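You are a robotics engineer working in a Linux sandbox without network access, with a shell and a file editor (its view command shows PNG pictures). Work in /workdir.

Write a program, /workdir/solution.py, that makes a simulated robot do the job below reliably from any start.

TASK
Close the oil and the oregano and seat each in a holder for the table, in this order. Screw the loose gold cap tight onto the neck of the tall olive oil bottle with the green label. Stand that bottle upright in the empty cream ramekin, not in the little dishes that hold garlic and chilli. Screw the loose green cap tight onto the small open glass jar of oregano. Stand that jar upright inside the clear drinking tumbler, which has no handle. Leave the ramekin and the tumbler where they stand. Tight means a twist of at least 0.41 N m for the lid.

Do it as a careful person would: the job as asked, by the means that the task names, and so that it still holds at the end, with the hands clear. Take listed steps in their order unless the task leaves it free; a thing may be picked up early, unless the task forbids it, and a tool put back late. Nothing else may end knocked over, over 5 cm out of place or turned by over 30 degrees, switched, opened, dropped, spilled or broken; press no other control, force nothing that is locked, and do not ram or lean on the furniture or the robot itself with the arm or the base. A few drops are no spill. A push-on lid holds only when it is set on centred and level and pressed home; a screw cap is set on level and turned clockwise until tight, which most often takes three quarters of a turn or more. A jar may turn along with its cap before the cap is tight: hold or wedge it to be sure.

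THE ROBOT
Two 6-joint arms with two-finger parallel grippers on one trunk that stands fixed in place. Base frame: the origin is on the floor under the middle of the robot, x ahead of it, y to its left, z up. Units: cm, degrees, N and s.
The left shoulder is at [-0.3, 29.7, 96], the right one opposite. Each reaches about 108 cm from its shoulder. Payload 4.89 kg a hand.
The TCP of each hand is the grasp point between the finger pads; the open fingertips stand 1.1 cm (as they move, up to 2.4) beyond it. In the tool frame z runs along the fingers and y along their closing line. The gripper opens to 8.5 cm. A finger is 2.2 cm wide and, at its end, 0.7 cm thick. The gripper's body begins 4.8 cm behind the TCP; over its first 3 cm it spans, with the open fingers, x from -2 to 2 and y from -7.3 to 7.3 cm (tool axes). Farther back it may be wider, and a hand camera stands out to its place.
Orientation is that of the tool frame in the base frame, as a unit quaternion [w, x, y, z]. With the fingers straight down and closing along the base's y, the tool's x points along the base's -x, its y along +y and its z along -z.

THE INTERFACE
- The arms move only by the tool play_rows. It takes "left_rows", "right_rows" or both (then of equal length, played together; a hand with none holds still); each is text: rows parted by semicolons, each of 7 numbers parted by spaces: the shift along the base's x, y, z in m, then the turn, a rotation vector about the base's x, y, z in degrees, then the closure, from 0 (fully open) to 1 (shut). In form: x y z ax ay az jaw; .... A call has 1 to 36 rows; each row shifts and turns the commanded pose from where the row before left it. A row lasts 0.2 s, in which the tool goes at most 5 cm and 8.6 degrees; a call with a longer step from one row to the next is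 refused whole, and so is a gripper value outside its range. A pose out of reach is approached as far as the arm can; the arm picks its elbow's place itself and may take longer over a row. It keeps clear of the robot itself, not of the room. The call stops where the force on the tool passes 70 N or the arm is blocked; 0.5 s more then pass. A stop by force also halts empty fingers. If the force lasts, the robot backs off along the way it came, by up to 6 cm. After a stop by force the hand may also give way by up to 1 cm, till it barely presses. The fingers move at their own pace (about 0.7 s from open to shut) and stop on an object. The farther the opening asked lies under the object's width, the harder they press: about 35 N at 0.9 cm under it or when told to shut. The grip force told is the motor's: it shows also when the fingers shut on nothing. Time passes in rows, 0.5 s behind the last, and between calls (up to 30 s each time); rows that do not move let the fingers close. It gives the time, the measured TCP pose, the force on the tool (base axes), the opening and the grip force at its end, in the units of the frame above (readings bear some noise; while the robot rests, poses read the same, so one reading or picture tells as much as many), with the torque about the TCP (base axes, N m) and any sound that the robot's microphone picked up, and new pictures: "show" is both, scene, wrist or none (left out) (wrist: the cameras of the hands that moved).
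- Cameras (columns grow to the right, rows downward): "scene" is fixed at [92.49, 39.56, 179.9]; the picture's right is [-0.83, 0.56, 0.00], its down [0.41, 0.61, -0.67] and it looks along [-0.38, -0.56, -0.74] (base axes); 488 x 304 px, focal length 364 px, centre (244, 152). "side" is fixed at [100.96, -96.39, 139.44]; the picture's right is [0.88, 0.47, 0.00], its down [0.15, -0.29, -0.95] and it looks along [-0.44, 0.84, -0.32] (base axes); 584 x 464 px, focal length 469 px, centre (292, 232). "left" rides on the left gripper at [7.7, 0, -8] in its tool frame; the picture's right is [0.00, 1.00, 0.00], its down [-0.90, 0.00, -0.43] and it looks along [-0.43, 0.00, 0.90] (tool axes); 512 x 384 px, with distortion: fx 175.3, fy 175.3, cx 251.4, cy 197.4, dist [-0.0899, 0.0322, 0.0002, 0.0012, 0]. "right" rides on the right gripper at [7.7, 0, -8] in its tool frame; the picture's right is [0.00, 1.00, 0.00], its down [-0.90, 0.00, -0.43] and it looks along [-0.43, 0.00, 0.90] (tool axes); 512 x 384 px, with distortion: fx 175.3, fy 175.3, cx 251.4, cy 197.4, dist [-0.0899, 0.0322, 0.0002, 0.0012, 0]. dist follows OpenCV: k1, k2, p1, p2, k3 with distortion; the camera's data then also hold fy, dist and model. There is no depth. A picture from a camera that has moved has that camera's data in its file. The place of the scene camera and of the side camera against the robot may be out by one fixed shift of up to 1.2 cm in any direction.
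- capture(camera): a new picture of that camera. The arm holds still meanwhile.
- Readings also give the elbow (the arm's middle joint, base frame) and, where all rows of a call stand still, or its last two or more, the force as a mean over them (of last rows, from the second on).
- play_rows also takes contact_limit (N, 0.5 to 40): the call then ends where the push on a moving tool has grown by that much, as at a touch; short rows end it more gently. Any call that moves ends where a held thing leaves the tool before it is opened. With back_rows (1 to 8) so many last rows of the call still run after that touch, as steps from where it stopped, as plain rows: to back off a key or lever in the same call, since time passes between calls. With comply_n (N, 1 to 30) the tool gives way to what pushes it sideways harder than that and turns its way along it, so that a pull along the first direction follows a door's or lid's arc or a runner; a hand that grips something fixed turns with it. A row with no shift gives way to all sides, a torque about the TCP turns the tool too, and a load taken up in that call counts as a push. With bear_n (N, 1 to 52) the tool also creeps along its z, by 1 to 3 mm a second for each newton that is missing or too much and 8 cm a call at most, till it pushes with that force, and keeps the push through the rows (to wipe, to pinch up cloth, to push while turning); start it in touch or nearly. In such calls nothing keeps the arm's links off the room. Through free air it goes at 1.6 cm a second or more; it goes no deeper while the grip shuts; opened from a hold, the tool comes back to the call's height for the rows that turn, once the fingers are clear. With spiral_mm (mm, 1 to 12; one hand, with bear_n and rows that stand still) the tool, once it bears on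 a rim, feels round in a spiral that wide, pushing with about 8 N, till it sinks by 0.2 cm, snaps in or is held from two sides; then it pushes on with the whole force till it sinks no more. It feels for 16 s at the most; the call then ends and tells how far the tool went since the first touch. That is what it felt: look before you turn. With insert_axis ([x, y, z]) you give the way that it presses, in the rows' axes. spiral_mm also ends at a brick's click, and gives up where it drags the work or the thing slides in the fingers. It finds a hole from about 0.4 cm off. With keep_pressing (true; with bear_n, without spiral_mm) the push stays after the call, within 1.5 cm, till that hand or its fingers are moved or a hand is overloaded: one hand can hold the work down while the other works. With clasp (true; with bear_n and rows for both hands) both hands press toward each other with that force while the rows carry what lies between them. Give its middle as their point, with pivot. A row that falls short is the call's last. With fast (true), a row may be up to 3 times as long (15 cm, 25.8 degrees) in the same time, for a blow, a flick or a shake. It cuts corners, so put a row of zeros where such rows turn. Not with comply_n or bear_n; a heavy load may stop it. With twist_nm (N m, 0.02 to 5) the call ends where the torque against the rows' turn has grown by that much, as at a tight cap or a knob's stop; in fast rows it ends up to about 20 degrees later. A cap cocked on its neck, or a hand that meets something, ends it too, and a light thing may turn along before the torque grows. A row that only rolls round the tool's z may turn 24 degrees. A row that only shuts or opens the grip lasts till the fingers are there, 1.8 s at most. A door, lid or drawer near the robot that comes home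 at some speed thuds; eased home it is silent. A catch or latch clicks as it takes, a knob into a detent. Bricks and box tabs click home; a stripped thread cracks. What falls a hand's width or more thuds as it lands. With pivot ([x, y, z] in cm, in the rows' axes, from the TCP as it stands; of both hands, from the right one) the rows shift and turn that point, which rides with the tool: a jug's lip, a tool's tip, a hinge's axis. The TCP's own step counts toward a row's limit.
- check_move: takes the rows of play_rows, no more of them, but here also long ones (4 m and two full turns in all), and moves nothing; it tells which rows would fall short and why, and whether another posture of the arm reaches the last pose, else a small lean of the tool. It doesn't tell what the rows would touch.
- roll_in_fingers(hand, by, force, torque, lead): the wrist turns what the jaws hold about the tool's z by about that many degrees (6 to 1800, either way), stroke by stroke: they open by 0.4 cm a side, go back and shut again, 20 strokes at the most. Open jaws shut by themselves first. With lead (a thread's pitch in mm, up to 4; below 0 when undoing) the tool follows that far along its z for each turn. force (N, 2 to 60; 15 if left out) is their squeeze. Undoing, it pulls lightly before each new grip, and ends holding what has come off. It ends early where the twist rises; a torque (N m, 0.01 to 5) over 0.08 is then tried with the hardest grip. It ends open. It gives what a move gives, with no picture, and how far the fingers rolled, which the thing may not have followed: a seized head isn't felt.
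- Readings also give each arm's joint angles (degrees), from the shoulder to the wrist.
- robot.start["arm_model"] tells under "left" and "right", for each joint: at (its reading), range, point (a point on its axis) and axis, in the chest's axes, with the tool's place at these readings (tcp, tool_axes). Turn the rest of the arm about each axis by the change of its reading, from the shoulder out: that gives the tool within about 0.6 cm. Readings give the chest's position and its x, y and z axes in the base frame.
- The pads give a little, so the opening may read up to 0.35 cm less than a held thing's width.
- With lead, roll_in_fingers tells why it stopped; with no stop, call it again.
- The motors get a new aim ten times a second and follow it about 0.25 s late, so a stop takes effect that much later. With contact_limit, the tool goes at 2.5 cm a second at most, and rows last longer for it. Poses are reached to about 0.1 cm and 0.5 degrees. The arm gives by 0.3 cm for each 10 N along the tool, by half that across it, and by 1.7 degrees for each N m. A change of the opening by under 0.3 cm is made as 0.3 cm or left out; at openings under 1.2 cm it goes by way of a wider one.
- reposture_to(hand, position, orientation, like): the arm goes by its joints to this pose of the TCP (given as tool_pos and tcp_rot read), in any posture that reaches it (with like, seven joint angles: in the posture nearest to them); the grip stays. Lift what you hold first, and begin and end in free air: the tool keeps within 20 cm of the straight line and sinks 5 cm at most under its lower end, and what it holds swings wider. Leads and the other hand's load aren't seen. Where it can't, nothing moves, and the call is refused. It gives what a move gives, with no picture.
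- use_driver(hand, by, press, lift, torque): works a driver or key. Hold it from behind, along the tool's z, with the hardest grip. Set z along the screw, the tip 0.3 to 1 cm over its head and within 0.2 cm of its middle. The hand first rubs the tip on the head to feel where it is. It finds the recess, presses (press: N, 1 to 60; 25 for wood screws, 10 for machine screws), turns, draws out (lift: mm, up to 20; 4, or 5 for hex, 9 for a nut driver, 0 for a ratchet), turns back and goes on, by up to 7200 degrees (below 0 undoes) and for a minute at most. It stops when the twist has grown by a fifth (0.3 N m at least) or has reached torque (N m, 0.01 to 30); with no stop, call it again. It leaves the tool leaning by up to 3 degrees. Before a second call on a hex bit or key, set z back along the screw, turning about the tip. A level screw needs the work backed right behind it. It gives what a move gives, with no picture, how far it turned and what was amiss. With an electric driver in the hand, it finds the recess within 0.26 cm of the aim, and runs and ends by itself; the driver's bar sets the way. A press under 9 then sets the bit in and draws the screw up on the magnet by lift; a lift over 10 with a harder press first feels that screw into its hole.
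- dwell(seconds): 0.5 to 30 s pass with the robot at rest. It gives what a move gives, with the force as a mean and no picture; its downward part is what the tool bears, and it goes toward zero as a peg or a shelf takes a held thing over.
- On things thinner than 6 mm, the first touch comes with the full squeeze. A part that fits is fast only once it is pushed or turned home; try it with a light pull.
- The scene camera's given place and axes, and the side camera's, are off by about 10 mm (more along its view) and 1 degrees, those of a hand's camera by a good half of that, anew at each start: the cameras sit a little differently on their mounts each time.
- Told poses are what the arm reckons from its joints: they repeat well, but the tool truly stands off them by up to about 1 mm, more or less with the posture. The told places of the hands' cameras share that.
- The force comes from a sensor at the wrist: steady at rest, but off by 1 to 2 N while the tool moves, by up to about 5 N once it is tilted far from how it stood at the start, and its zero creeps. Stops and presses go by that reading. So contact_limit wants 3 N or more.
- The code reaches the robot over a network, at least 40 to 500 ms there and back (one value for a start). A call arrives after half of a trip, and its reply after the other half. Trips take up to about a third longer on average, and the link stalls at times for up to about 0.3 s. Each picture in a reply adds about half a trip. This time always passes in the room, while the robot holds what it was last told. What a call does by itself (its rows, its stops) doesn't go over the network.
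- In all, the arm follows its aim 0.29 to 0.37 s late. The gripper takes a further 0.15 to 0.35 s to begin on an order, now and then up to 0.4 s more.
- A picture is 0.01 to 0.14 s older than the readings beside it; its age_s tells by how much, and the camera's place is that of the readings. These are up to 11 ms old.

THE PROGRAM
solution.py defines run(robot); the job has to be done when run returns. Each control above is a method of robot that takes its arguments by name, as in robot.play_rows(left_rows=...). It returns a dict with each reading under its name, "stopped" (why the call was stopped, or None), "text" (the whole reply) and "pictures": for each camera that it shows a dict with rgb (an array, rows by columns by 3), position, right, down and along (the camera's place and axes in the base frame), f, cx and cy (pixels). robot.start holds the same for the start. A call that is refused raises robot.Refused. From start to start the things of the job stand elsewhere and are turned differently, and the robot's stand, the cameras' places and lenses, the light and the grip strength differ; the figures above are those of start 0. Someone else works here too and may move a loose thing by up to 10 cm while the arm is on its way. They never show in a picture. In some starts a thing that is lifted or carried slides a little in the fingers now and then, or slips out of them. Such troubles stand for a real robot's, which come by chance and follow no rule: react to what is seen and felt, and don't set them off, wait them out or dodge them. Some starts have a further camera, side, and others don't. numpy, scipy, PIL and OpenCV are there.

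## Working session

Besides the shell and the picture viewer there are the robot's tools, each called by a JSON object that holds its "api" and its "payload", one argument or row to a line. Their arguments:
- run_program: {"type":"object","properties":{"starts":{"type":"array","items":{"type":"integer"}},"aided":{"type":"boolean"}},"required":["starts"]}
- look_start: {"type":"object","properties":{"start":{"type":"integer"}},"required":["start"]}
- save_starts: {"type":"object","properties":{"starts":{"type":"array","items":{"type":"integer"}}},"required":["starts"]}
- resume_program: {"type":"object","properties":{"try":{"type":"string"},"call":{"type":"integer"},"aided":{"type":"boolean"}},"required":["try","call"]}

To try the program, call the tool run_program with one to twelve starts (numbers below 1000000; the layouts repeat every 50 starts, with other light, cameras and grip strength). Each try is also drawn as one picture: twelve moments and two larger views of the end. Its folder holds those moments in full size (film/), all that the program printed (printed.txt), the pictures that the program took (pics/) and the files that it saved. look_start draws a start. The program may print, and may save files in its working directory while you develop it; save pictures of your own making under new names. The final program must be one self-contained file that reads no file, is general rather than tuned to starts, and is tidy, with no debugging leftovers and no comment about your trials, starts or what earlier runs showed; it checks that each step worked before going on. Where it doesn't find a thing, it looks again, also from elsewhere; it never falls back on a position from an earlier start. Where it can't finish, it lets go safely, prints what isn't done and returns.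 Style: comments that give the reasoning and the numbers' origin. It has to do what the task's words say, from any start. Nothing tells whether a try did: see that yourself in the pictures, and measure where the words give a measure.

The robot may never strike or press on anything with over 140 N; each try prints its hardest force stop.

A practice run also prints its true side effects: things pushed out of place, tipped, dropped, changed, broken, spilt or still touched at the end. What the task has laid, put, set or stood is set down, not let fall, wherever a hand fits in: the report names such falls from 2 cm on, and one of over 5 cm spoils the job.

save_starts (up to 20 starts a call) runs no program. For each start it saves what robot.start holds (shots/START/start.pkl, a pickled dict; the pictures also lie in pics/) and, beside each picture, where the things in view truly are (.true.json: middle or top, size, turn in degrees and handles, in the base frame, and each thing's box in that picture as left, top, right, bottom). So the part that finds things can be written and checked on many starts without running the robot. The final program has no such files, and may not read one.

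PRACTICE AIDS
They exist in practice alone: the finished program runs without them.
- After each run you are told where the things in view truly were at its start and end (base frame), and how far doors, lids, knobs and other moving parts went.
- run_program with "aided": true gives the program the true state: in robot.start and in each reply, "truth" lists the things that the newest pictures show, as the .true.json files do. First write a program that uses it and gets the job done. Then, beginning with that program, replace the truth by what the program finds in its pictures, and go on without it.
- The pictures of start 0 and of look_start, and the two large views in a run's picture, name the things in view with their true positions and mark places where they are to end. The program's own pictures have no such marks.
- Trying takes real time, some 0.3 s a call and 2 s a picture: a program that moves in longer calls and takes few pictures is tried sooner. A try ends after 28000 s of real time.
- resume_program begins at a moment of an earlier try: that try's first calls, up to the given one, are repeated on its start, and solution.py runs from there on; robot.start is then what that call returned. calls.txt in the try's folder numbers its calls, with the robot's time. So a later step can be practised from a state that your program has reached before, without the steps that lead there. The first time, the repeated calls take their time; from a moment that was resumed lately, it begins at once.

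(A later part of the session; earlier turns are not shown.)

```bash
cd /workdir; cat src/p5*.py; cat dev/harness.py
```

```text
# ---------------------------------------------------------------- room to move

WIDE = 1.5  # the clearance kept where there is a choice: five times the error of a place
TIGHT = 0.4  # the least clearance that will do for a slow, straight approach
LANE = 9.0  # the length of that approach: it starts clear of the widest thing
LIFT = 0.9  # half of what the pads cover: carried this low, a thing that slides stays between them
HOVER = 1.9  # the room left over a rim: more than a thing can slide and still be held
BLOCKED = -99.0  # the margin of what is out of reach
# Where an idle hand waits: high, and aside of all the work.
REST = {LEFT: (np.array([52.0, 42.0, 132.0]), side_frame(15, 25)), RIGHT: (np.array([46.0, -36.0, 126.0]), top_frame(0))}


class Grip(typing.NamedTuple):
    """How a hand takes a thing."""

    hand: str
    height: float  # of the point at which it grips
    depth: float  # how far beyond the TCP that point lies
    width: float  # of the thing there
    lift: float = LIFT  # how high it has to be able to lift the thing

    @property
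    def opening(self):
        """The gap with which the hand comes and goes: 1.2 to spare on either side."""
        return min(self.width + 2.4, OPEN)


# To hold a vessel against the twist: the bottle over its middle, with the hand above the low
# things, and the jar as low as the hand's cable box allows.
HOLD = {"bottle": Grip(LEFT, 15.5, 0.0, 6.2), "jar": Grip(LEFT, 6.3, 0.4, 4.3)}
# To move a thing about: the open jar by its neck, a cap with the fingertips 0.2 above the counter.
MOVE = {"bottle": HOLD["bottle"], "jar": Grip(RIGHT, 9.3, 1.3, 3.3),
        "gold cap": Grip(RIGHT, 1.1, 1.5, 3.25), "green cap": Grip(RIGHT, 1.1, 1.5, 3.9)}
# To lift a closed vessel into its holder: the heavy bottle by its neck, where the cap lies over
# the fingers, and the jar by its cap, which stays above the tumbler's rim.
HOIST = {"bottle": Grip(LEFT, 25.4, 0.8, 2.7, SHAPES["ramekin"].height + HOVER),
         "jar": Grip(RIGHT, 9.5, 1.0, 3.9, SHAPES["tumbler"].height + HOVER)}
# To set the closed jar up again if it has fallen; the width lies between its body's and its cap's.
RAISE = Grip(RIGHT, 6.3, 1.0, 4.1)


def roomy(options, margin):
    """The options with a wide margin, in their order; then the tight ones, the best first."""
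    tight = []
    for option in options:
        room = margin(option)
        if room >= WIDE:
            yield option
        elif room >= TIGHT:
            tight.append((room, option))
    yield from (option for _, option in sorted(tight, key=lambda entry: -entry[0]))


def best_margin(options, margin):
    """The margin of the roomiest option; more than wide is not looked for."""
    best = BLOCKED
    for option in options:
        best = max(best, margin(option))
        if best >= WIDE:
            break
    return best


class Thing:
    """A thing and its pose (the middle of its foot, its axes), on the counter or in a hand."""

    def __init__(self, name, rig):
        self.name, self.rig = name, rig
        self.shape, self.mouth = SHAPES[name], SHAPES[name].height
        self.hand, self.grip, self.local = None, None, None
        self.tight = False  # of a vessel: its cap is screwed on
        self.loose = True  # not yet in its holder, and as a holder still empty

    def put(self, pose, hand=None):
        """Note its pose; in a hand it rides with the tool from now on."""
        tcp, frame = self.rig.pose(hand) if hand else (np.zeros(3), np.eye(3))
        self.hand, self.local = hand, (frame.T @ (pose[0] - tcp), frame.T @ pose[1])

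    def pose_with(self, tool):
        return tool[0] + tool[1] @ self.local[0], tool[1] @ self.local[1]

    @property
    def pose(self):
        return self.pose_with(self.rig.pose(self.hand)) if self.hand else self.local

    @property
    def foot(self):
        return self.pose[0]

    @property
    def middle(self):
        return self.at(self.shape.height / 2)

    @property
    def lowest(self):
        """The height of its lowest point over the counter."""
        foot, axes = self.pose
        return foot[2] - self.shape.radius * math.hypot(*axes[:2, 2]) - COUNTER

    def at(self, height):
        """The point of its axis at this height over its foot."""
        foot, axes = self.pose
        return foot + height * axes[:, 2]

    def tool_for(self, foot, yaw=0.0):
        """The tool's pose that holds it upright at `foot`, turned by `yaw` from how it is now."""
        frame = turn(UP * yaw) @ righting(self.pose[1]) @ self.rig.pose(self.hand)[1]
        return foot - frame @ self.local[0], frame

    def spheres(self, pose):
        """Its bulk in a hand: the rim of its foot, and balls up its axis."""
        radius = self.shape.radius
        balls = [(*((radius - 0.3) * heading(a))[:2], 0.3, 0.3) for a in range(0, 360, 30)]
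        bottom = radius
        for radius, top in self.shape.tiers:
            balls += [(0, 0, z, radius) for z in np.arange(bottom, top, radius)]
            bottom = top
        balls = np.array(balls)
        return np.c_[pose[0] + balls[:, :3] @ pose[1].T, balls[:, 3]]


class Planner:
    """Keeps arms and loads off the things, the room and each other."""

    HEADROOM = 11.0  # an idle hand travels above all that is lower than the jar, known or not

    def __init__(self, rig, things):
        self.rig, self.things = rig, things
        self.dishes = []  # what looks like the ramekin but for its colour
        self.edge = 60.0  # the counter's front edge; the survey measures it
        self.chance = np.random.default_rng(0)

    @property
    def strip(self):
        """The x between which loads are carried and set down: behind that lie a board and other flat things."""
        return self.edge + 2.5, self.edge + 24

    def cylinders(self, hand, ignore):
        """Rows of x, y, radius and top for all that is in this hand's way."""
        standing = [t for t in self.things.values() if t.local and t not in ignore and not (hand and t.hand == hand)]
        rows = [(*t.foot[:2], radius, t.foot[2] + top) for t in standing for radius, top in t.shape.tiers]
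        return np.reshape(rows + [(*foot[:2], 4.5, COUNTER + 5) for foot in self.dishes], (-1, 4))

    @staticmethod
    def gaps(spheres, cylinders, others):
        """How far spheres keep from each cylinder, and last from other spheres."""
        beside = np.linalg.norm(spheres[:, None, :2] - cylinders[:, :2], axis=2) - cylinders[:, 2]
        over = spheres[:, 2:3] - cylinders[:, 3]
        apart = np.hypot(np.maximum(beside, 0), np.maximum(over, 0)) + np.minimum(np.maximum(beside, over), 0)
        between = np.linalg.norm(spheres[:, None, :3] - others[:, :3], axis=2) - others[:, 3]
        return np.r_[(apart - spheres[:, 3:]).min(0), (between - spheres[:, 3:]).min()]

    def at_rest(self, hand):
        arm = self.rig.arms[hand]
        return arm.spheres(arm.solve(REST[hand]), OPEN)

    def gauge(self, hand, ignore=(), gap=None, other_arm=None):
        """A function from joint angles to clearances, as things stand; the counter's comes first."""
        arm, cylinders = self.rig.arms[hand], self.cylinders(hand, ignore)
        gap = self.rig.gap(hand) if gap is None else gap
        other_arm = self.rig.spheres(OTHER[hand]) if other_arm is None else other_arm
        loads = [t for t in self.things.values() if t.hand == hand and t not in ignore]

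        def clearances(joints):
            spheres = np.vstack([arm.spheres(joints, gap)]
                                + [t.spheres(t.pose_with(arm.chain(joints)[0])) for t in loads])
            x, y, z, radius = spheres.T
            room = [(z - radius)[x > self.edge - 15].min(initial=200) - COUNTER,
                    (self.edge + 42 - x - radius).min(),  # tall things and a shelf stand behind that
                    (np.maximum(y + 42, 160 - z) - radius).min(),  # the hood over the stove
                    arm.slack(joints) / 8]  # 12 degrees count as wide
            return np.r_[room, self.gaps(spheres, cylinders, other_arm)]
        return clearances

    def margin(self, hand, poses, gauge, floor=0.0):
        """The least clearance at these poses; far below zero if one is out of reach.

        The counter's height is known exactly, so it only has to be cleared by `floor`.
        """
        least, joints = np.inf, None
        for pose in poses:
            joints = self.rig.arms[hand].solve(pose, joints)
            if joints is None:
                return BLOCKED
            height, *clear = gauge(joints)
            least = min(least, *clear) if height >= floor else BLOCKED
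            if least < TIGHT:
                break
        return least

    def grasps(self, thing, grip):
        """Tool poses that grip a thing, the plainest first."""
        hand, height, depth = grip[:3]
        easy = self.rig.arms[hand].easy_yaw(thing.foot)
        if hand == LEFT:
            # The bottle's body is taken by its flat faces. A dip lifts the hand's rear off the counter;
            # but at the neck the fingers are level, or the bottle would hang aslant once its cap lay on them.
            dips = (0,) if grip is HOIST["bottle"] else (4, 20) if grip is HOLD["bottle"] else (4,)
            first, every = (bearing(thing.pose[1][:, 0]), 90) if grip is HOLD["bottle"] else (easy, 10)
            yaws = sorted(wrap(first + np.arange(0, 360, every)), key=lambda yaw: abs(yaw - easy))
            frames = [(side_frame(yaw, dip), 0) for dip in dips for yaw in yaws if -90 < yaw < 70]
        elif grip is RAISE:
            # The more the hand leans back over the cap now, the less it leans once the jar stands.
            # Beside a neighbour, it may have to take the cap itself, or the foot.
            yaw = bearing(-thing.pose[1][:, 2])
            frames = [(frame, rise) for rise in (0, 3.2, -3) for lean in (45, 35, 25, 10, -10, -25, -45)
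                      for frame in (top_frame(yaw, lean), top_frame(yaw + 180, -lean))]
        else:
            # A lean reaches farther, or gets round a neighbour; it lowers a corner of the fingertips.
            frames = [(top_frame(easy + yaw, lean), 0.017 * abs(lean)) for lean in (0, 12, 24, -12, -24, 36)
                      for yaw in sorted(range(-140, 141, 20), key=abs)]
        return [(thing.at(height + rise) - depth * frame[:, 2], frame) for frame, rise in frames]

    def lane(self, thing, grip, ignore=(), other_arm=None):
        """A function that gives the margin of the open hand's straight way to a grip, and of the lift after it."""
        gauge = self.gauge(grip.hand, [thing, *ignore], grip.opening, other_arm)
        return lambda pose: self.margin(
            grip.hand, [backed(pose, LANE * share) for share in (0, 0.5, 1)] + [shifted(pose, UP * grip.lift)], gauge)

    def both_lanes(self, thing, grip, goal):
        """A margin for grasps that also counts the room with the thing upright at the goal, at any yaw."""
        here = self.lane(thing, grip)
        there = self.lane(thing, grip, [t for t in self.things.values() if dist(t.foot[:2], goal[:2]) < 1])
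        upright, by_lean = righting(thing.pose[1]), {}

        def margin(grasp):
            lean = tuple(np.round(upright[2] @ np.c_[grasp[0] - thing.foot, grasp[1]], 2))
            if lean not in by_lean:
                turns = (turn(UP * yaw) @ upright for yaw in sorted(range(-180, 180, 20), key=abs))
                by_lean[lean] = best_margin(((goal + t @ (grasp[0] - thing.foot), t @ grasp[1]) for t in turns), there)
            return by_lean[lean] if by_lean[lean] < TIGHT else min(by_lean[lean], here(grasp))
        return margin

    def spots(self, thing, near):
        """Free places for the thing on the counter's front strip, those close to `near` and roomy first."""
        grid = ground_grid((self.edge + thing.shape.radius + 1.5, self.strip[1]), (-40, 30), 1.5).reshape(-1, 3)
        others = self.cylinders(None, [thing])
        free = (np.linalg.norm(grid[:, None, :2] - others[:, :2], axis=2) - others[:, 2]).min(1) - thing.shape.radius
        if thing.name in HOLD:  # glass keeps as far from the edge as from the other things
            free = np.minimum(free, grid[:, 0] - self.edge - thing.shape.radius)
        cost = np.linalg.norm(grid - above(near, 0), axis=1) - 6 * np.minimum(free, 4)
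        return [grid[i] for i in np.argsort(cost) if free[i] > WIDE]

    def vias(self, arm, start, goal, loads):
        """Poses that a way may lead through: behind and above its ends, and scattered between them."""
        (first, joints), (last, end_joints) = start, goal
        top = max(first[0][2], last[0][2])
        for end, back in itertools.product((first, last), (0, 6, 14)):
            x, y, z = backed(end, back)[0]
            for height in (z, *(top + rise for rise in (0, 3, 7, 11, 16, 24, 31))):
                yield np.array([x, y, height]), end[1]
        chance = self.chance
        for spread in np.linspace(2, 16, 200):
            share = chance.uniform()
            x, y = between(first, last, share)[0][:2] + chance.normal(0, spread, 2)
            # The hand turns the way round that its joints allow, and keeps a load upright.
            frame = turn(UP * chance.normal(0, 2 * spread)) @ arm.chain(joints + (end_joints - joints) * share)[0][1]
            for load in loads:
                if not lies(load.pose[1]):
                    frame = righting(frame @ load.local[1]) @ frame
                ahead = (frame @ load.local[0])[0]
                x = np.clip(x + ahead, *self.strip) - ahead
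            yield np.array([x, y, top + chance.choice([0, 0, 0, 4, 9, 16, 24, 31])]), frame

    def route(self, hand, goal, wide):
        """Poses that lead the hand to its goal with the clearance `wide`, or None.

        The cheapest way through the via poses is tried, and the legs that are blocked are struck out.
        """
        arm, gauge, start = self.rig.arms[hand], self.gauge(hand), self.rig.pose(hand)
        nodes = [(start, self.rig.joints(hand)), (goal, arm.solve(goal))]
        if nodes[1][1] is None:
            return None
        ends = [(pose[0], gauge(joints)) for pose, joints in nodes]
        loads = [t for t in self.things.values() if t.hand == hand]
        wanted = np.full(len(ends[0][1]), wide)
        wanted[0] = min(wide, LIFT) if loads else self.HEADROOM
        reach = [t.pose_with(pose)[0][0] for t in loads for pose in (start, goal)] + list(self.strip)
        nearest, farthest = min(reach) - 0.5, max(reach) + 0.5

        def fits(pose, joints):
            # Tight ends are as they are, but farther from them the way has to widen.
            need = np.min([wanted] + [clear + 0.2 * max(dist(pose[0], point) - 4, 0) for point, clear in ends], 0)
            over_strip = all(nearest < t.pose_with(pose)[0][0] < farthest for t in loads)
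            return joints is not None and over_strip and (gauge(joints) > need - 0.2).all()

        def free(a, b):
            count = len(stepped([a[0], b[0]], 2, 8)) - 1
            # A coarse look along the whole leg finds most blocks sooner.
            for step in sorted(range(1, count), key=lambda n: -(n & -n)):
                pose, guess = between(a[0], b[0], step / count), a[1] + (b[1] - a[1]) * step / count
                joints = arm.solve(pose, guess)
                if not fits(pose, joints) or np.abs(joints - guess).max() > 45:
                    return False
            return True

        if free(*nodes):
            return [goal]
        nodes += [node for node in ((pose, arm.solve(pose)) for pose in self.vias(arm, *nodes, loads)) if fits(*node)]
        points = np.array([pose[0] for pose, _ in nodes])
        # A stop costs 3, and rising costs extra: what is carried low cannot fall far.
        rise = np.maximum(points[:, 2] - points[:2, 2].max(), 0) * (2.0 if loads else 0.1)
        cost = np.linalg.norm(points[:, None] - points, axis=2) + rise + rise[:, None] + 3
        tried = {}
        while len(tried) < 6000:
            before = csgraph.dijkstra(cost, indices=0, return_predecessors=True)[1]
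            if before[1] < 0:
                break
            way = [1]
            while way[0]:
                way.insert(0, before[way[0]])
            for leg in zip(way, way[1:]):
                if leg not in tried:
                    tried[leg] = free(nodes[leg[0]], nodes[leg[1]])
                if not tried[leg]:
                    cost[leg] = cost[leg[::-1]] = np.inf
                    break
            else:
                return [nodes[n][0] for n in way[1:]]
        return None

    def travel(self, hand, goals, step=4.0, limit=None):
        """Go to the first of the goals to which there is a way; returns that goal."""
        failed = []
        for goal in goals:
            # A goal much like one that could not be reached is no better.
            if any(dist(goal[0], point) < 4 and np.linalg.norm(turn_between(frame, goal[1])) < 40 for point, frame in failed):
                continue
            poses = self.route(hand, goal, WIDE) or self.route(hand, goal, WIDE / 2)
            if poses:
                self.rig.move(hand, *poses, step=step, limit=limit)
                return goal
            failed.append(goal)
            if len(failed) == 6:
                break
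        raise Trouble(f"there is no free way for the {hand} hand")


# ======================= development harness =======================
import pickle, sys, time, traceback
_LOG = open('log.txt', 'w'); _T = {}; _SHOTS = []; _RIG = [None]; _JOB = [None]
np.set_printoptions(precision=2, suppress=True, linewidth=200)
def log(*a):
    print(f"{_RIG[0].state['clock']:6.1f}" if _RIG[0] else '', *a, file=_LOG, flush=True)
def _name(t):
    if t['name'] == 'lid': return 'gold cap' if min(t['size'][:2]) < 3.6 else 'green cap'
    return {'olive oil bottle': 'bottle', 'spice jar': 'jar'}.get(t['name'], t['name'])
_call = Rig.call; _N = [0]
def _c(self, control, **k):
    _RIG[0] = self; rep = _call(self, control, **k); _N[0] += 1
    for t in rep.get('truth') or []:
        n = _name(t)
        if n in SHAPES:
            held = _JOB[0] and n in _JOB[0].things and _JOB[0].things[n].hand
            if n in _T and not held and (not _JOB[0] or n in _JOB[0].things) and not _T[n].get('held') and dist(_T[n]['centre'], t['centre']) > 1.0: log('  !! moved', n, _T[n]['centre'], '->', t['centre'], 'tilt', t['tilt'], 'calls', _T[n]['when'], _N[0])
            _T[n] = dict(t, when=_N[0], held=held)
    if _JOB[0]:
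        for n, t in _JOB[0].things.items():
            if t.hand and n in _T: _T[n]['held'] = True
    if sys._getframe(3).f_code.co_name == 'caught': log('       side force', rep['right_force'])
    if rep['stopped'] and not (sys._getframe(3).f_code.co_name == 'lower' and 'force on the tool changed' in rep['stopped']): log('  call', _N[0], control, 'STOP', rep['stopped'][:110])
    extra = [l for l in rep['text'].split('\n') if not l.startswith(('left_', 'right_', 'chest', 'clock', 'left joint', 'right joint', 'stopped', 'truth')) and l.strip()]
    if extra and control != 'capture': log('  call', _N[0], control, [e[:140] for e in extra])
    return rep
Rig.call = _c
_cap = Rig.capture
def _capture(self, hand):
    v = _cap(self, hand); v.number = len(_SHOTS)
    pic = {k: x for k, x in self.state['pictures'][hand].items() if k != 'rgb'}
    _SHOTS.append(dict(pic=pic, png=cv2.imencode('.png', v.rgb)[1], hand=hand, pose=v.pose, gap=v.gap, other=v.other_arm, call=_N[0], truth={n: t for n, t in _T.items() if t['when'] == _N[0]}))
    return v
Rig.capture = _capture
_sm = View.set_mount
def _set(self, e):
    _sm(self, e)
    if hasattr(self, 'number'): _SHOTS[self.number]['mount'] = e
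View.set_mount = _set
def _err(name, pose, thing=None):
    t = _T.get(name)
    if not t: return ''
    if t['when'] < _N[0] - 1 and thing is not None and thing.hand: return ''
    h = SHAPES[name].height; c = pose[0] + pose[1][:, 2] * h / 2
    return f"err {c - t['centre']} tilt {slant(pose[1]):.1f}/{t['tilt']}" + (f" yaw {wrap(bearing(pose[1][:, 0]) - t['yaw'], 90):.0f}" if name == 'bottle' else '') + ('' if t['when'] >= _N[0] - 1 else ' (old)')
_fit = Shape.fit; _F = [0, None]
def _f(self, views, *a, **k):
    r = _fit(self, views, *a, **k); _F[:] = r[0], [v.number for v in views]; return r
_caught = Hands.caught
def _ca(self):
    r = _caught(self); log('    caught', r); return r
Hands.caught = _ca
Shape.fit = _f
def _wrap(cls, name, quiet=False):
    f = getattr(cls, name)
    def g(self, *a, **k):
        things = [x for x in a if isinstance(x, Thing)]
        if not quiet: log('>', name, *[x.name if isinstance(x, Thing) else x for x in a if not isinstance(x, (list, Grip))], f'(call {_N[0]})')
        r = f(self, *a, **k)
        if name == 'roll': log('    rolled', r)
        if quiet:
            t = things[0]
            if name == 'candidates': log('   ', name, t.name, _F[1] if len(_F[1]) < 6 else 'survey', ' | '.join(f'{m:.2f} {s:.2f} {p[0][:2].round(1)}' for m, s, p in r[:2]), _err(t.name, r[0][2], t))
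            elif name == 'aim': log('   ', name, _F[1], f'mouth score {_F[0]:.2f}', *[f'{t.name} {_err(t.name, t.pose, t)}' for t in things])
            else: log('   ', name, t.name, *([_F[1], f'score {_F[0]:.2f}'] if name in ('confirm', 'sees_round') else []), r if r is not None else '', t.foot, _err(t.name, t.pose, t), f'gap {_RIG[0].gap(t.hand):.2f}' if t.hand else '', f"F {_RIG[0].state[t.hand + '_force']} T {_RIG[0].state[t.hand + '_wrist_torque']}" if name in ('lower', 'carry', 'insert') else '')
        return r
    setattr(cls, name, g)
for _n in ('candidates', 'confirm', 'sees_round'): _wrap(Eyes, _n, True)
for _n in ('shut_on', 'lower', 'carry', 'insert'): _wrap(Hands, _n, True)
for _n in ('take', 'set_down', 'let_go', 'release', 'lay', 'turn_round', 'set_up'): _wrap(Hands, _n)
for _n in ('seat', 'tighten', 'roll', 'stand', 'check_stands'): _wrap(Job, _n)
_wrap(Eyes, 'survey')
_travel = Planner.travel
def _tr(self, hand, goals, *a, **k):
    goals, copy = itertools.tee(goals)
    try: return _travel(self, hand, goals, *a, **k)
    except Trouble as e:
        if 'no free way' in str(e):
            pickle.dump(dict(hand=hand, goals=list(itertools.islice(copy, 3)), edge=self.edge, dishes=self.dishes, start={k: v for k, v in self.rig.robot.start.items() if k != 'pictures'}, state={k: v for k, v in self.rig.state.items() if k != 'pictures'},
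                things={n: dict(hand=t.hand, local=t.local, tight=t.tight, tiers=t.shape.tiers) for n, t in self.things.items()}), open(f'noway{_N[0]}.pkl', 'wb'))
        raise
Planner.travel = _tr
_print = print
def print(*a, **k):
    if 'file' in k: return _print(*a, **k)
    log('PRINT', *a); _print(*a)
def run(robot):
    t = time.process_time()
    try: _JOB[0] = Job(robot); globals().get('prep', id)(_JOB[0]); _JOB[0].do()
    except Exception: log(traceback.format_exc()); _print(traceback.format_exc()[-600:])
    log('cpu', round(time.process_time() - t), 'calls', _N[0], 'pics', len(_SHOTS))
    for n, t in _T.items(): log('truth', n, t['centre'], t['tilt'], t['foot_top_z'])
    pickle.dump(_SHOTS, open('shots.pkl', 'wb'))
```

```bash
cd /workdir; ls runs | tail -15; grep -n -i -A14 "tighten green" runs/019_start17/log.txt | cut -c1-260 | head -50; echo ------; sed -n '1,200p' runs/019_start32/log.txt | cut -c1-220 | awk '$1>440' | head -90
```

```text
015_start8
015_start9
016_start14
017_start14
018_start7
019_start13
019_start14
019_start15
019_start16
019_start17
019_start21
019_start24
019_start30
019_start32
019_start5
77: 417.5 > tighten green cap jar (call 153)
78- 425.0 > roll 720 0.55 (call 157)
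79- 445.2   call 158 roll_in_fingers STOP the twist at the wrist rose to the torque asked for
80- 445.2   call 158 roll_in_fingers ['fingers rolled: 243.0', 'strokes: 3']
81- 445.2     rolled (243.0, True)
82- 451.8 PRINT Trouble in screwing the green cap onto the jar: the right hand fell short.
83- 451.8 > let_go (call 161)
84- 451.8 > set_down green cap (call 161)
85- 459.9   call 162 play_rows STOP stopped in row 29 (right hand): the force on the tool passed its limit at 72 N (the readings are from after th
86- 459.9   call 162 play_rows ['stops so far: 1, the hardest at 72 N']
87- 460.9   call 163 play_rows STOP stopped in row 1 (left hand): the held thing left the tool; the commanded pose is now the measured one
88- 460.9   call 163 play_rows ['stops so far: 1, the hardest at 72 N']
89- 460.9 PRINT Trouble in screwing the green cap onto the jar: the right hand was stopped: stopped in row 1 (left hand): the held thing left the tool; the commanded pose is now the measured one.
90- 460.9 > let_go (call 163)
91- 464.2   call 164 play_rows ['stops so far: 1, the hardest at 72 N']
------
 > survey (call 0)
 447.4     candidates jar [98, 99, 100] 0.28 0.28 [ 57.6 -67. ] | 0.23 0.23 [ 54.1 -60.3] err [-27.99 -37.22   0.  ] tilt 0.0/0
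 454.2     candidates jar [101, 102] 0.34 0.34 [ 55.  -58.5] | 0.26 0.26 [ 54.8 -53.5] err [-30.6 -28.7   0. ] tilt 0.0/0
 469.6     candidates jar [103, 104] 0.47 0.47 [ 85.6 -29.8] | 0.29 0.29 [ 74.  -23.1] err [-0.04 -0.03  0.  ] tilt 0.0/0
 473.4 > take gold cap [ 75.98 -25.98 120.2 ] (call 237)
 482.2     candidates gold cap [105, 106] 0.80 0.80 [68.1  4.9] | -0.07 0.18 [57.9 12.5] err [ 0.06 -0.11  0.  ] tilt 0.0/0
 485.0     confirm gold cap [107] score 0.84 True [68.05  4.88 91.4 ] err [ 0.05 -0.12  0.  ] tilt 0.0/0  
 495.8     shut_on gold cap  [68.07  4.86 91.4 ] err [-0.03 -0.04  0.  ] tilt 0.0/0 gap 3.25 
 525.9     carry gold cap  [ 66.03 -30.99  92.19] err [-0.07  0.   -0.01] tilt 0.3/0 gap 3.25 F [0.1, -0.7, -0.7] T [0.14, 0.0, 0.08]
 527.6     lower gold cap -0.009221175902268897 [ 65.99 -30.97  91.39] err [-0.    0.02 -0.01] tilt 0.2/0 gap 3.25 F [-0.5, -0.1, 0.1] T [0.08, -0.07, 0.03]
 527.6 > take bottle (call 252)
 536.1     candidates bottle [108, 109] 0.73 0.73 [ 75.8 -25.9] | 0.40 0.40 [ 64.8 -13.5] err [-0.09 -0.03  0.  ] tilt 0.0/0 yaw 3
 538.5     confirm bottle [110] score 0.75 True [ 75.84 -25.96  91.4 ] err [-0.06 -0.06  0.  ] tilt 0.0/0 yaw 1  
 549.2     shut_on bottle  [ 75.84 -25.95  91.4 ] err [0.04 0.05 0.  ] tilt 0.0/0 yaw 1 gap 6.16 
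 549.2 > seat gold cap bottle (call 264)
 556.0     carry gold cap  [ 75.87 -25.91 122.1 ] err [-0.03 -0.   -0.  ] tilt 0.4/1 gap 3.25 F [-0.1, -1.2, -1.3] T [0.23, -0.05, 0.11]
 561.2     lower gold cap 1.297934535515168 [ 75.78 -25.95 120.2 ] err [-0.02 -0.05 -0.  ] tilt 0.1/0 gap 3.25 F [0.7, -0.7, 0.1] T [0.13, 0.02, 0.09]
 567.2   call 270 play_rows STOP stopped in row 3 (right hand): it sank and bears again, or is held from two sides; the commanded pose is now t
 567.2   call 270 play_rows ['the right tool went since the first touch: [-0.05, -0.27, -1.33]']
 570.1        side force [-2.7, -4.4, -1.6]
 571.7        side force [0.3, -0.5, -1.0]
 573.4        side force [-0.9, -2.7, -0.7]
 573.4     caught True
 573.4     insert gold cap  [ 75.85 -26.05 118.91] err [-0.05 -0.05  0.01] tilt 0.5/1 gap 3.25 F [-0.9, -2.7, -0.7] T [0.12, -0.02, 0.07]
 575.0 > tighten gold cap bottle (call 275)
 582.1 > roll 720 0.55 (call 279)
 611.2   call 280 roll_in_fingers STOP the twist at the wrist rose to the torque asked for
 611.2   call 280 roll_in_fingers ['fingers rolled: 267.0', 'strokes: 4']
 611.2     rolled (267.0, True)
 614.9   call 282 play_rows STOP stopped in row 6 (right hand): the force on the tool changed by as much as was asked; the commanded pose now l
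 618.2 > stand bottle ramekin (call 284)
 621.0 > set_down bottle (call 285)
 643.1     carry bottle  [69.74 18.64 92.24] err [-0.04  0.11  0.54] tilt 0.1/0 yaw 1 gap 6.12 F [3.3, 1.4, -9.1] T [-0.09, -0.45, -0.22]
 644.5     lower bottle 0.5999500284042512 [69.8  18.63 92.  ] err [0.02 0.1  0.6 ] tilt 0.1/0 yaw 1 gap 6.12 F [3.3, 0.6, -6.8] T [-0.11, -0.47, -0.15]
 644.5 > release bottle (call 288)
 653.5     candidates ramekin [111, 112] 0.77 0.77 [80.6 25.4] | -0.04 0.36 [94.1 36. ] err [-0.17  0.1   0.  ] tilt 0.0/0
 653.5 > take bottle [80.64 25.4  92.2 ] (call 294)
 661.1     candidates bottle [113, 114] 0.66 0.66 [69.5 18.5] | 0.41 0.41 [57.1 30.8] err [-0.26  0.04  0.  ] tilt 0.0/0 yaw 5
 664.3     confirm bottle [115] score 0.69 True [69.62 18.53 91.4 ] err [-0.18  0.03  0.  ] tilt 0.0/0 yaw 4  
 676.6     shut_on bottle  [69.61 18.48 91.4 ] err [-0.19  0.08  0.  ] tilt 0.0/0 yaw 4 gap 2.68 
 681.4     carry bottle  [80.63 25.25 97.87] err [-0.21  0.04  0.07] tilt 0.5/0 yaw 3 gap 2.68 F [2.6, 2.3, -9.1] T [-0.04, -0.44, -0.3]
 687.8     lower bottle 0.0050137179174924995 [80.78 25.42 92.21] err [-0.11 -0.01  0.  ] tilt 0.3/0 yaw 3 gap 2.68 F [3.1, 1.9, -5.6] T [-0.16, -0.35, -0.26]
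 687.8     insert bottle  [80.78 25.42 92.21] err [-0.11 -0.01  0.  ] tilt 0.3/0 yaw 3 gap 2.68 F [3.1, 1.9, -5.6] T [-0.16, -0.35, -0.26]
 687.8 > release bottle 0.8 (call 311)
 694.8 > check_stands bottle ramekin (call 314)
 700.4     confirm bottle [117] score 0.58 True [80.94 25.3  92.2 ] err [ 0.14 -0.1   0.  ] tilt 0.0/0 yaw 5  
 700.4     sees_round ramekin [116, 117] score 0.76 True [80.64 25.4  91.4 ] err [-0.16  0.1   0.  ] tilt 0.0/0  
 700.4 > take jar [ 83.05 -25.    91.4 ] (call 318)
 712.8     candidates jar [118, 119] 0.53 0.53 [ 85.6 -29.8] | 0.30 0.30 [ 88.8 -26.9] err [-0.02 -0.01  0.  ] tilt 0.0/0
 715.3     confirm jar [120] score 0.45 True [ 85.61 -29.88  91.4 ] err [ 0.01 -0.08  0.  ] tilt 0.0/0  
 726.0     shut_on jar  [ 85.62 -29.93  91.4 ] err [ 0.02 -0.03  0.  ] tilt 0.0/1 gap 3.25 
 726.0 > set_down jar (call 331)
 729.0     carry jar  [ 83.06 -24.97  92.38] err [ 0.06 -0.07 -0.02] tilt 0.0/1 gap 3.25 F [-0.2, -0.1, -1.7] T [0.04, -0.04, 0.05]
 730.7     lower jar 0.010022940642286926 [ 83.07 -24.98  91.41] err [ 0.07 -0.07  0.01] tilt 0.1/1 gap 3.25 F [-0.3, 0.0, 0.7] T [0.02, -0.06, 0.02]
 730.7 > release jar (call 334)
 740.9     candidates jar [121, 122] 0.57 0.57 [ 83.  -24.9] | 0.24 0.24 [ 72.4 -36.8] err [-0.    0.01  0.  ] tilt 0.0/0
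 740.9 > take green cap [ 83.01 -24.9  101.4 ] (call 340)
 745.9   !! moved tumbler [65.1, -20.5, 96.0] -> [68.3, -26.8, 96.0] tilt 0 calls 341 342
 749.2     candidates green cap [123, 124] 0.83 0.83 [ 70.  -10.1] | -0.12 0.19 [61.9 -1.5] err [ 0.02 -0.15  0.  ] tilt 0.0/0
 752.4     confirm green cap [125] score 0.85 True [ 69.97 -10.14  91.4 ] err [-0.03 -0.14  0.  ] tilt 0.0/0  
 763.3     shut_on green cap  [ 69.96 -10.08  91.4 ] err [-0.04  0.02  0.  ] tilt 0.0/1 gap 3.88 
 780.2   !! moved tumbler [68.3, -26.8, 96.0] -> [61.4, -33.3, 96.0] tilt 0 calls 353 354
 780.2     carry green cap  [ 69.32 -29.5   92.31] err [ 0.03 -0.1   0.01] tilt 0.4/1 gap 3.88 F [0.1, 0.9, 0.1] T [-0.05, 0.01, -0.01]
 781.9     lower green cap -0.020102113838319724 [ 69.33 -29.48  91.38] err [-0.07 -0.08 -0.02] tilt 0.1/1 gap 3.88 F [-0.8, 0.0, 1.0] T [0.05, -0.08, 0.03]
 781.9 > take jar (call 355)
 788.4     confirm jar [126] score 0.53 True [ 83.01 -24.88  91.4 ] err [0.01 0.02 0.  ] tilt 0.0/0  
 792.4     confirm jar [127] score 0.57 True [ 83.03 -24.86  91.4 ] err [0.03 0.04 0.  ] tilt 0.0/0  
 801.1     shut_on jar  [ 83.05 -24.85  91.4 ] err [0.05 0.05 0.  ] tilt 0.0/0 gap 4.20 
 801.1 > seat green cap jar (call 363)
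 806.8     carry green cap  [ 83.03 -24.81 103.24] err [ 0.03 -0.    0.04] tilt 0.3/0 gap 3.88 F [-0.4, -0.1, -0.4] T [0.0, -0.08, 0.03]
 809.3     lower green cap 1.0803830263660785 [ 83.06 -24.84 101.38] err [-0.04 -0.03 -0.02] tilt 0.3/0 gap 3.88 F [0.5, -0.5, 0.1] T [0.07, 0.03, 0.04]
 814.8   call 367 play_rows STOP stopped in row 3 (right hand): it sank and bears again, or is held from two sides; the commanded pose is now t
 814.8   call 367 play_rows ['the right tool went since the first touch: [-0.11, -0.15, -1.12]']
 817.7        side force [-4.4, -3.5, -2.0]
 819.3        side force [0.2, -0.2, -1.0]
 821.0        side force [-0.4, -1.0, -0.1]
 821.0     caught True
 821.0     insert green cap  [ 83.01 -24.92 100.27] err [ 0.01 -0.02 -0.03] tilt 0.1/0 gap 3.88 F [-0.4, -1.0, -0.1] T [0.11, -0.02, 0.05]
 822.8 > tighten green cap jar (call 372)
 824.1 > roll 720 0.55 (call 373)
 852.5   call 374 roll_in_fingers STOP the twist at the wrist rose to the torque asked for
 852.5   call 374 roll_in_fingers ['fingers rolled: 286.0', 'strokes: 4']
 852.5     rolled (286.0, True)
 856.8   call 376 play_rows STOP stopped in row 8 (right hand): the force on the tool changed by as much as was asked; the commanded pose now l
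 860.4 > stand jar tumbler (call 378)
 863.8 > release jar (call 379)
 879.4     candidates tumbler [128, 129] 0.79 0.79 [ 61.2 -33.6] | 0.23 0.23 [ 61.9 -25.7] err [-0.08 -0.22  0.  ] tilt 0.0/0
 890.7     candidates tumbler [130, 131, 132] 0.77 0.77 [ 61.4 -33.5] | 0.21 0.21 [ 62.4 -41. ] err [ 0.1  -0.13  0.  ] tilt 0.0/0
 890.7 > take jar [ 61.4  -33.54  92.6 ] (call 392)
 899.6     candidates jar [133, 134] 0.69 0.69 [ 82.9 -24.9] | 0.22 0.22 [ 89.  -13.8] err [-0.03 -0.02  0.  ] tilt 0.0/0
```

```bash
cd /workdir; grep -h "PRINT Trouble" runs/01[2359]_*/log.txt | sed 's/^ *[0-9.]* PRINT//' | cut -c1-170 | sort | uniq -c | sort -rn | head -50; echo; grep "!! moved" runs/*/log.txt | cut -c1-170 | tail -40; echo; grep -E "(lower|carry) (gold|green) cap" runs/01[2359]_*/log.txt | awk '{ if (match($0,/err \[[^]]*\]/)) { s=substr($0,RSTART+5,RLENGTH-6); n=split(s,a," "); if (a[3]>0.25 || a[3]<-0.25) print substr($0,1,150)} }'
```

```text
     10  Trouble in standing the jar in the tumbler: the jar is not found.
      5  Trouble in standing the bottle in the ramekin: the bottle is not where it was seen.
      5  Trouble in screwing the green cap onto the jar: the jar is not where it was seen.
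      4  Trouble in standing the bottle in the ramekin: the ramekin is not where it was seen.
      4  Trouble in screwing the green cap onto the jar: there is no free way for the right hand.
      4  Trouble in screwing the green cap onto the jar: the jar is not found.
      3  Trouble in standing the bottle in the ramekin: the left hand was stopped: stopped in row 1 (left hand): the force on the tool changed by as much as was asked; the comman
      2  Trouble in standing the bottle in the ramekin: the bottle is not seen upright in the ramekin.
      2  Trouble in screwing the green cap onto the jar: the green cap has fallen off.
      2  Trouble in screwing the gold cap onto the bottle: the fingers closed to 6.7 cm on the bottle.
      1  Trouble in standing the jar in the tumbler: the right hand was stopped: stopped in row 5 (right hand): the held thing left the tool; the commanded pose is now the measur
      1  Trouble in standing the jar in the tumbler: the right hand was stopped: stopped in row 12 (right hand): the held thing left the tool; the commanded pose is now the measu
      1  Trouble in standing the bottle in the ramekin: there is no free way for the left hand.
      1  Trouble in standing the bottle in the ramekin: the left hand was stopped: stopped in row 30 (left hand): the force on the tool changed by as much as was asked; the comma
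      1  Trouble in standing the bottle in the ramekin: the left hand was stopped: stopped in row 21 (left hand): the force on the tool changed by as much as was asked; the comma
      1  Trouble in standing the bottle in the ramekin: the left hand was stopped: stopped in row 2 (left hand): the force on the tool changed by as much as was asked; the comman
      1  Trouble in standing the bottle in the ramekin: the bottle stopped on the rim of the ramekin.
      1  Trouble in screwing the green cap onto the jar: the right hand was stopped: stopped in row 1 (left hand): the held thing left the tool; the commanded pose is now the mea
      1  Trouble in screwing the green cap onto the jar: the right hand fell short.
      1  Trouble in screwing the green cap onto the jar: the green cap stopped 1.3 cm over its seat at the jar.
      1  Trouble in screwing the green cap onto the jar: the green cap stopped -0.6 cm over its seat at the jar.
      1  Trouble in screwing the gold cap onto the bottle: there is no free way for the right hand.
      1  Trouble in screwing the gold cap onto the bottle: the right hand was stopped: stopped in row 8 (right hand): the held thing left the tool; the commanded pose is now the 
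      1  Trouble in screwing the gold cap onto the bottle: the right hand was stopped: stopped in row 7 (right hand): the held thing left the tool; the commanded pose is now the 
      1  Trouble in screwing the gold cap onto the bottle: the right hand was stopped: stopped in row 6 (right hand): the held thing left the tool; the commanded pose is now the 
      1  Trouble in screwing the gold cap onto the bottle: the left hand was stopped: stopped in row 3 (left hand): the force on the tool changed by as much as was asked; the com
      1  Trouble in screwing the gold cap onto the bottle: the left hand was stopped: stopped in row 13 (left hand): the force on the tool changed by as much as was asked; the co
      1  Trouble in screwing the gold cap onto the bottle: the left hand was stopped: stopped in row 10 (left hand): the force on the tool changed by as much as was asked; the co
      1  Trouble in screwing the gold cap onto the bottle: the left hand was stopped: stopped in row 1 (left hand): the force on the tool changed by as much as was asked; the com
      1  Trouble in screwing the gold cap onto the bottle: the jar is not where it was seen.
      1  Trouble in screwing the gold cap onto the bottle: the jar is not found.
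      1  Trouble in screwing the gold cap onto the bottle: the gold cap is not where it was seen.
      1  Trouble in letting go: the right hand was stopped: stopped in row 4 (right hand): the held thing left the tool; the commanded pose is now the measured one.

runs/012_start0/log.txt: 289.8   !! moved gold cap [75.6, -21.9, 120.5] -> [61.7, 0.7, 120.5] tilt 0 calls 89 90
runs/012_start0/log.txt: 336.9   !! moved gold cap [61.7, 0.5, 119.6] -> [61.7, 0.6, 126.0] tilt 0 calls 109 110
runs/012_start0/log.txt: 339.5   !! moved gold cap [61.7, 0.6, 126.0] -> [64.4, 12.5, 126.1] tilt 0 calls 110 111
runs/012_start0/log.txt: 342.6   !! moved gold cap [64.4, 12.5, 126.1] -> [64.5, 12.5, 123.7] tilt 0 calls 111 112
runs/012_start0/log.txt: 362.8   !! moved gold cap [64.5, 12.5, 123.7] -> [65.1, 12.3, 120.4] tilt 1 calls 112 113
runs/012_start1/log.txt: 225.8   !! moved gold cap [73.7, -17.5, 120.4] -> [60.1, 15.5, 120.5] tilt 0 calls 82 83
runs/012_start1/log.txt: 260.2   !! moved gold cap [60.2, 15.5, 119.6] -> [60.3, 15.5, 126.1] tilt 0 calls 101 102
runs/012_start1/log.txt: 262.4   !! moved gold cap [60.3, 15.5, 126.1] -> [70.0, 23.2, 126.0] tilt 0 calls 102 103
runs/012_start1/log.txt: 267.3   !! moved gold cap [70.0, 23.2, 126.0] -> [70.0, 23.2, 120.4] tilt 0 calls 103 104
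runs/012_start1/log.txt: 445.3   !! moved green cap [65.1, -22.0, 100.9] -> [65.1, -22.0, 112.0] tilt 0 calls 176 177
runs/012_start1/log.txt: 447.7   !! moved green cap [65.1, -22.0, 112.0] -> [71.8, -34.4, 111.9] tilt 0 calls 177 178
runs/012_start1/log.txt: 457.2   !! moved green cap [71.5, -34.6, 111.9] -> [71.5, -34.6, 102.1] tilt 0 calls 180 181
runs/012_start5/log.txt: 385.4   !! moved gold cap [70.9, -12.7, 120.4] -> [69.4, 12.5, 120.5] tilt 0 calls 165 166
runs/012_start5/log.txt: 422.3   !! moved gold cap [69.5, 12.4, 119.6] -> [69.5, 12.4, 126.0] tilt 0 calls 186 187
runs/012_start5/log.txt: 424.4   !! moved gold cap [69.5, 12.4, 126.0] -> [72.8, 24.5, 125.7] tilt 0 calls 187 188
runs/012_start5/log.txt: 426.7   !! moved gold cap [72.8, 24.5, 125.7] -> [72.8, 24.5, 123.8] tilt 0 calls 188 189
runs/012_start5/log.txt: 433.7   !! moved gold cap [72.8, 24.5, 123.8] -> [72.9, 24.3, 120.4] tilt 0 calls 189 190
runs/013_start5/log.txt: 371.1   !! moved bottle [59.7, 23.8, 105.9] -> [50.4, 23.9, 106.4] tilt 4 calls 154 155
runs/013_start5/log.txt: 373.4   !! moved bottle [50.4, 23.9, 106.4] -> [741.1, -62.7, -5997.2] tilt 79 calls 155 156
runs/015_start5/log.txt: 900.7   !! moved green cap [70.7, -21.8, 97.0] -> [66.9, -22.1, 92.3] tilt 180 calls 440 441
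runs/015_start5/log.txt: 909.2   !! moved jar [72.8, -23.1, 96.2] -> [76.3, -14.1, 93.6] tilt 90 calls 444 445
runs/015_start5/log.txt: 909.2   !! moved green cap [66.9, -22.1, 92.3] -> [65.8, -22.7, 92.3] tilt 180 calls 444 445
runs/015_start5/log.txt: 913.9   !! moved jar [76.3, -14.1, 93.6] -> [77.7, -12.3, 93.6] tilt 90 calls 445 446
runs/019_start17/log.txt: 467.2   !! moved green cap [80.1, -22.0, 101.0] -> [81.2, -30.6, 93.6] tilt 90 calls 165 166
runs/019_start32/log.txt: 745.9   !! moved tumbler [65.1, -20.5, 96.0] -> [68.3, -26.8, 96.0] tilt 0 calls 341 342
runs/019_start32/log.txt: 780.2   !! moved tumbler [68.3, -26.8, 96.0] -> [61.4, -33.3, 96.0] tilt 0 calls 353 354

runs/012_start0/log.txt: 212.4     carry gold cap  [ 75.38 -22.05 124.16] err [ 0.18 -0.04 -0.74] tilt 0.4/4 gap 3.20 F [-0.4, -0.2, -1.3] T [0.03, -0
runs/012_start0/log.txt: 461.1     lower green cap -0.5794954930489666 [ 72.45 -11.32  99.72] err [ 0.15 -0.12 -0.58] tilt 0.3/2 gap 3.87 F [-1.0, 1.3
runs/012_start0/log.txt: 468.2     carry green cap  [ 77.84 -17.49  93.31] err [ 0.15 -0.19 -0.59] tilt 0.1/2 gap 3.87 F [0.0, 0.2, -0.3] T [-0.02, 0.
runs/012_start0/log.txt: 471.5     lower green cap -0.23999822941568993 [ 77.81 -17.51  91.16] err [ 0.12 -0.21 -1.14] tilt 0.1/3 gap 3.87 F [-0.2, 0.
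runs/012_start0/log.txt: 604.1     carry green cap  [ 72.58 -11.61 105.29] err [ 0.17 -0.1  -0.51] tilt 0.2/0 gap 3.87 F [-0.8, -0.5, -1.6] T [0.08, -
runs/012_start0/log.txt: 740.8     carry green cap  [ 77.39 -19.13  92.3 ] err [ 0.09 -0.23 -0.3 ] tilt 0.1/0 gap 3.83 F [-0.8, -0.1, -0.6] T [0.02, -
runs/012_start0/log.txt: 743.1     lower green cap -0.19000240421894432 [ 77.39 -19.13  91.21] err [ 0.09 -0.33 -0.59] tilt 0.1/0 gap 3.83 F [-0.6, 0.
runs/012_start0/log.txt: 774.8     carry green cap  [ 72.6  -11.51 105.36] err [ 0.2  -0.11 -0.54] tilt 0.1/0 gap 3.83 F [-0.8, 0.0, 0.4] T [0.02, -0.
runs/012_start0/log.txt: 782.2     lower green cap 0.5299165706698403 [ 73.39 -11.87 100.83] err [ 0.19 -0.17 -0.57] tilt 0.1/0 gap 3.83 F [-1.4, -0.8
runs/012_start5/log.txt: 228.7     lower gold cap 0.8296394522086814 [ 70.89 -13.16 119.74] err [ 0.19 -0.06 -0.46] tilt 0.1/1 gap 3.17 F [-0.5, -0.6,
runs/013_start0/log.txt: 169.6     carry gold cap  [ 58.05 -26.46  92.34] err [ 0.05 -0.07 -0.26] tilt 0.3/2 gap 3.20 F [-0.3, -0.1, -1.0] T [0.02, -0
runs/013_start0/log.txt: 171.9     lower gold cap -0.17929478013294897 [ 58.01 -26.47  91.22] err [ 0.11 -0.07 -0.28] tilt 0.3/2 gap 3.20 F [0.0, -0.5
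runs/013_start3/log.txt: 250.2     carry gold cap  [ 74.56 -18.86 122.04] err [ 0.07  0.04 -0.46] tilt 0.4/3 gap 3.20 F [-0.2, -0.4, -0.5] T [0.04, -0
runs/013_start3/log.txt: 254.3     lower gold cap 0.7708695676427197 [ 74.44 -18.94 119.67] err [ 0.03  0.06 -0.43] tilt 0.3/4 gap 3.20 F [0.1, 0.1, 0
runs/015_start10/log.txt: 265.6     carry gold cap  [75.75 -1.11 92.31] err [-0.05  0.1  -0.39] tilt 0.4/9 gap 3.20 F [-0.6, -0.7, 0.3] T [0.03, -0.1,
runs/015_start10/log.txt: 267.5     lower gold cap -0.1536045588050996 [75.81 -1.07 91.25] err [-0.09  0.14 -0.35] tilt 0.4/9 gap 3.20 F [0.2, 0.3, 0.
runs/015_start10/log.txt: 296.1     carry gold cap  [ 65.9   -2.47 122.04] err [-0.    0.13 -0.36] tilt 0.4/9 gap 3.20 F [0.2, -0.3, 0.1] T [0.03, 0.0
runs/015_start10/log.txt: 301.0     lower gold cap -0.4505168504091017 [ 66.01  -2.41 118.44] err [ 0.    0.19 -0.56] tilt 0.1/11 gap 3.20 F [-0.1, 0.
runs/015_start5/log.txt: 488.4     carry green cap  [75.12 -8.22 92.36] err [ 0.01 -0.02  0.36] tilt 0.4/2 gap 3.89 F [-0.5, 0.1, 0.8] T [0.0, -0.03, 
runs/015_start5/log.txt: 489.8     lower green cap 0.43019262967769123 [75.11 -8.21 91.83] err [ 0.   -0.01  0.33] tilt 0.4/2 gap 3.89 F [-0.1, -0.8, 
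runs/015_start5/log.txt: 509.1     lower green cap 0.43019262967769123 [75.09 -8.2  91.83] err [-0.02 -0.    0.33] tilt 0.4/2 gap 3.89 F [0.1, -0.1, 0
runs/015_start7/log.txt: 184.8     carry gold cap  [ 74.65 -19.11 122.07] err [-0.05 -0.11 -0.33] tilt 0.2/2 gap 3.20 F [0.1, -0.9, 0.0] T [0.12, 0.02
runs/015_start7/log.txt: 187.5     lower gold cap 1.0689319009612461 [ 74.63 -19.1  119.97] err [-0.07 -0.1  -0.33] tilt 0.2/2 gap 3.20 F [0.1, -0.6, 
runs/015_start8/log.txt: 191.0     lower gold cap 1.0398786443956425 [ 65.1  -11.54 119.94] err [-0.    0.06 -0.26] tilt 0.1/0 gap 3.21 F [0.6, -0.4, 
runs/019_start17/log.txt: 405.9     carry green cap  [ 80.95 -18.02 103.34] err [-0.05 -0.01 -0.36] tilt 0.3/2 gap 3.89 F [-0.7, -0.8, -0.1] T [0.11, 
runs/019_start17/log.txt: 410.7     lower green cap -0.3700498375428509 [ 80.84 -18.    99.93] err [-0.06 -0.   -0.37] tilt 0.1/1 gap 3.89 F [-0.5, -0
runs/019_start30/log.txt: 622.6     carry green cap  [ 81.14 -20.46  92.36] err [-0.06  0.24 -0.54] tilt 0.3/4 gap 3.89 F [-0.9, 0.5, -0.5] T [-0.07, 
runs/019_start30/log.txt: 625.0     lower green cap -0.30006979609865425 [ 81.11 -20.47  91.1 ] err [-0.09  0.23 -0.5 ] tilt 0.4/4 gap 3.89 F [-0.5, 0
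runs/019_start5/log.txt: 147.2     carry gold cap  [ 71.16 -13.15 122.02] err [ 0.06 -0.05 -0.28] tilt 0.1/1 gap 3.19 F [-0.6, -0.5, 0.6] T [0.06, -0.
runs/019_start5/log.txt: 149.7     lower gold cap 0.9802388174534258 [ 71.22 -13.2  119.88] err [ 0.02  0.   -0.32] tilt 0.1/1 gap 3.19 F [-0.7, -1.0,
runs/019_start5/log.txt: 327.1     carry green cap  [74.88 -8.58 92.29] err [0.08 0.01 0.39] tilt 0.3/4 gap 3.89 F [0.0, -0.3, 0.4] T [0.07, 0.04, 0.0
runs/019_start5/log.txt: 328.4     lower green cap 0.5300483205133304 [74.86 -8.56 91.93] err [0.06 0.03 0.43] tilt 0.3/4 gap 3.89 F [-0.3, -0.4, 1.4]
```

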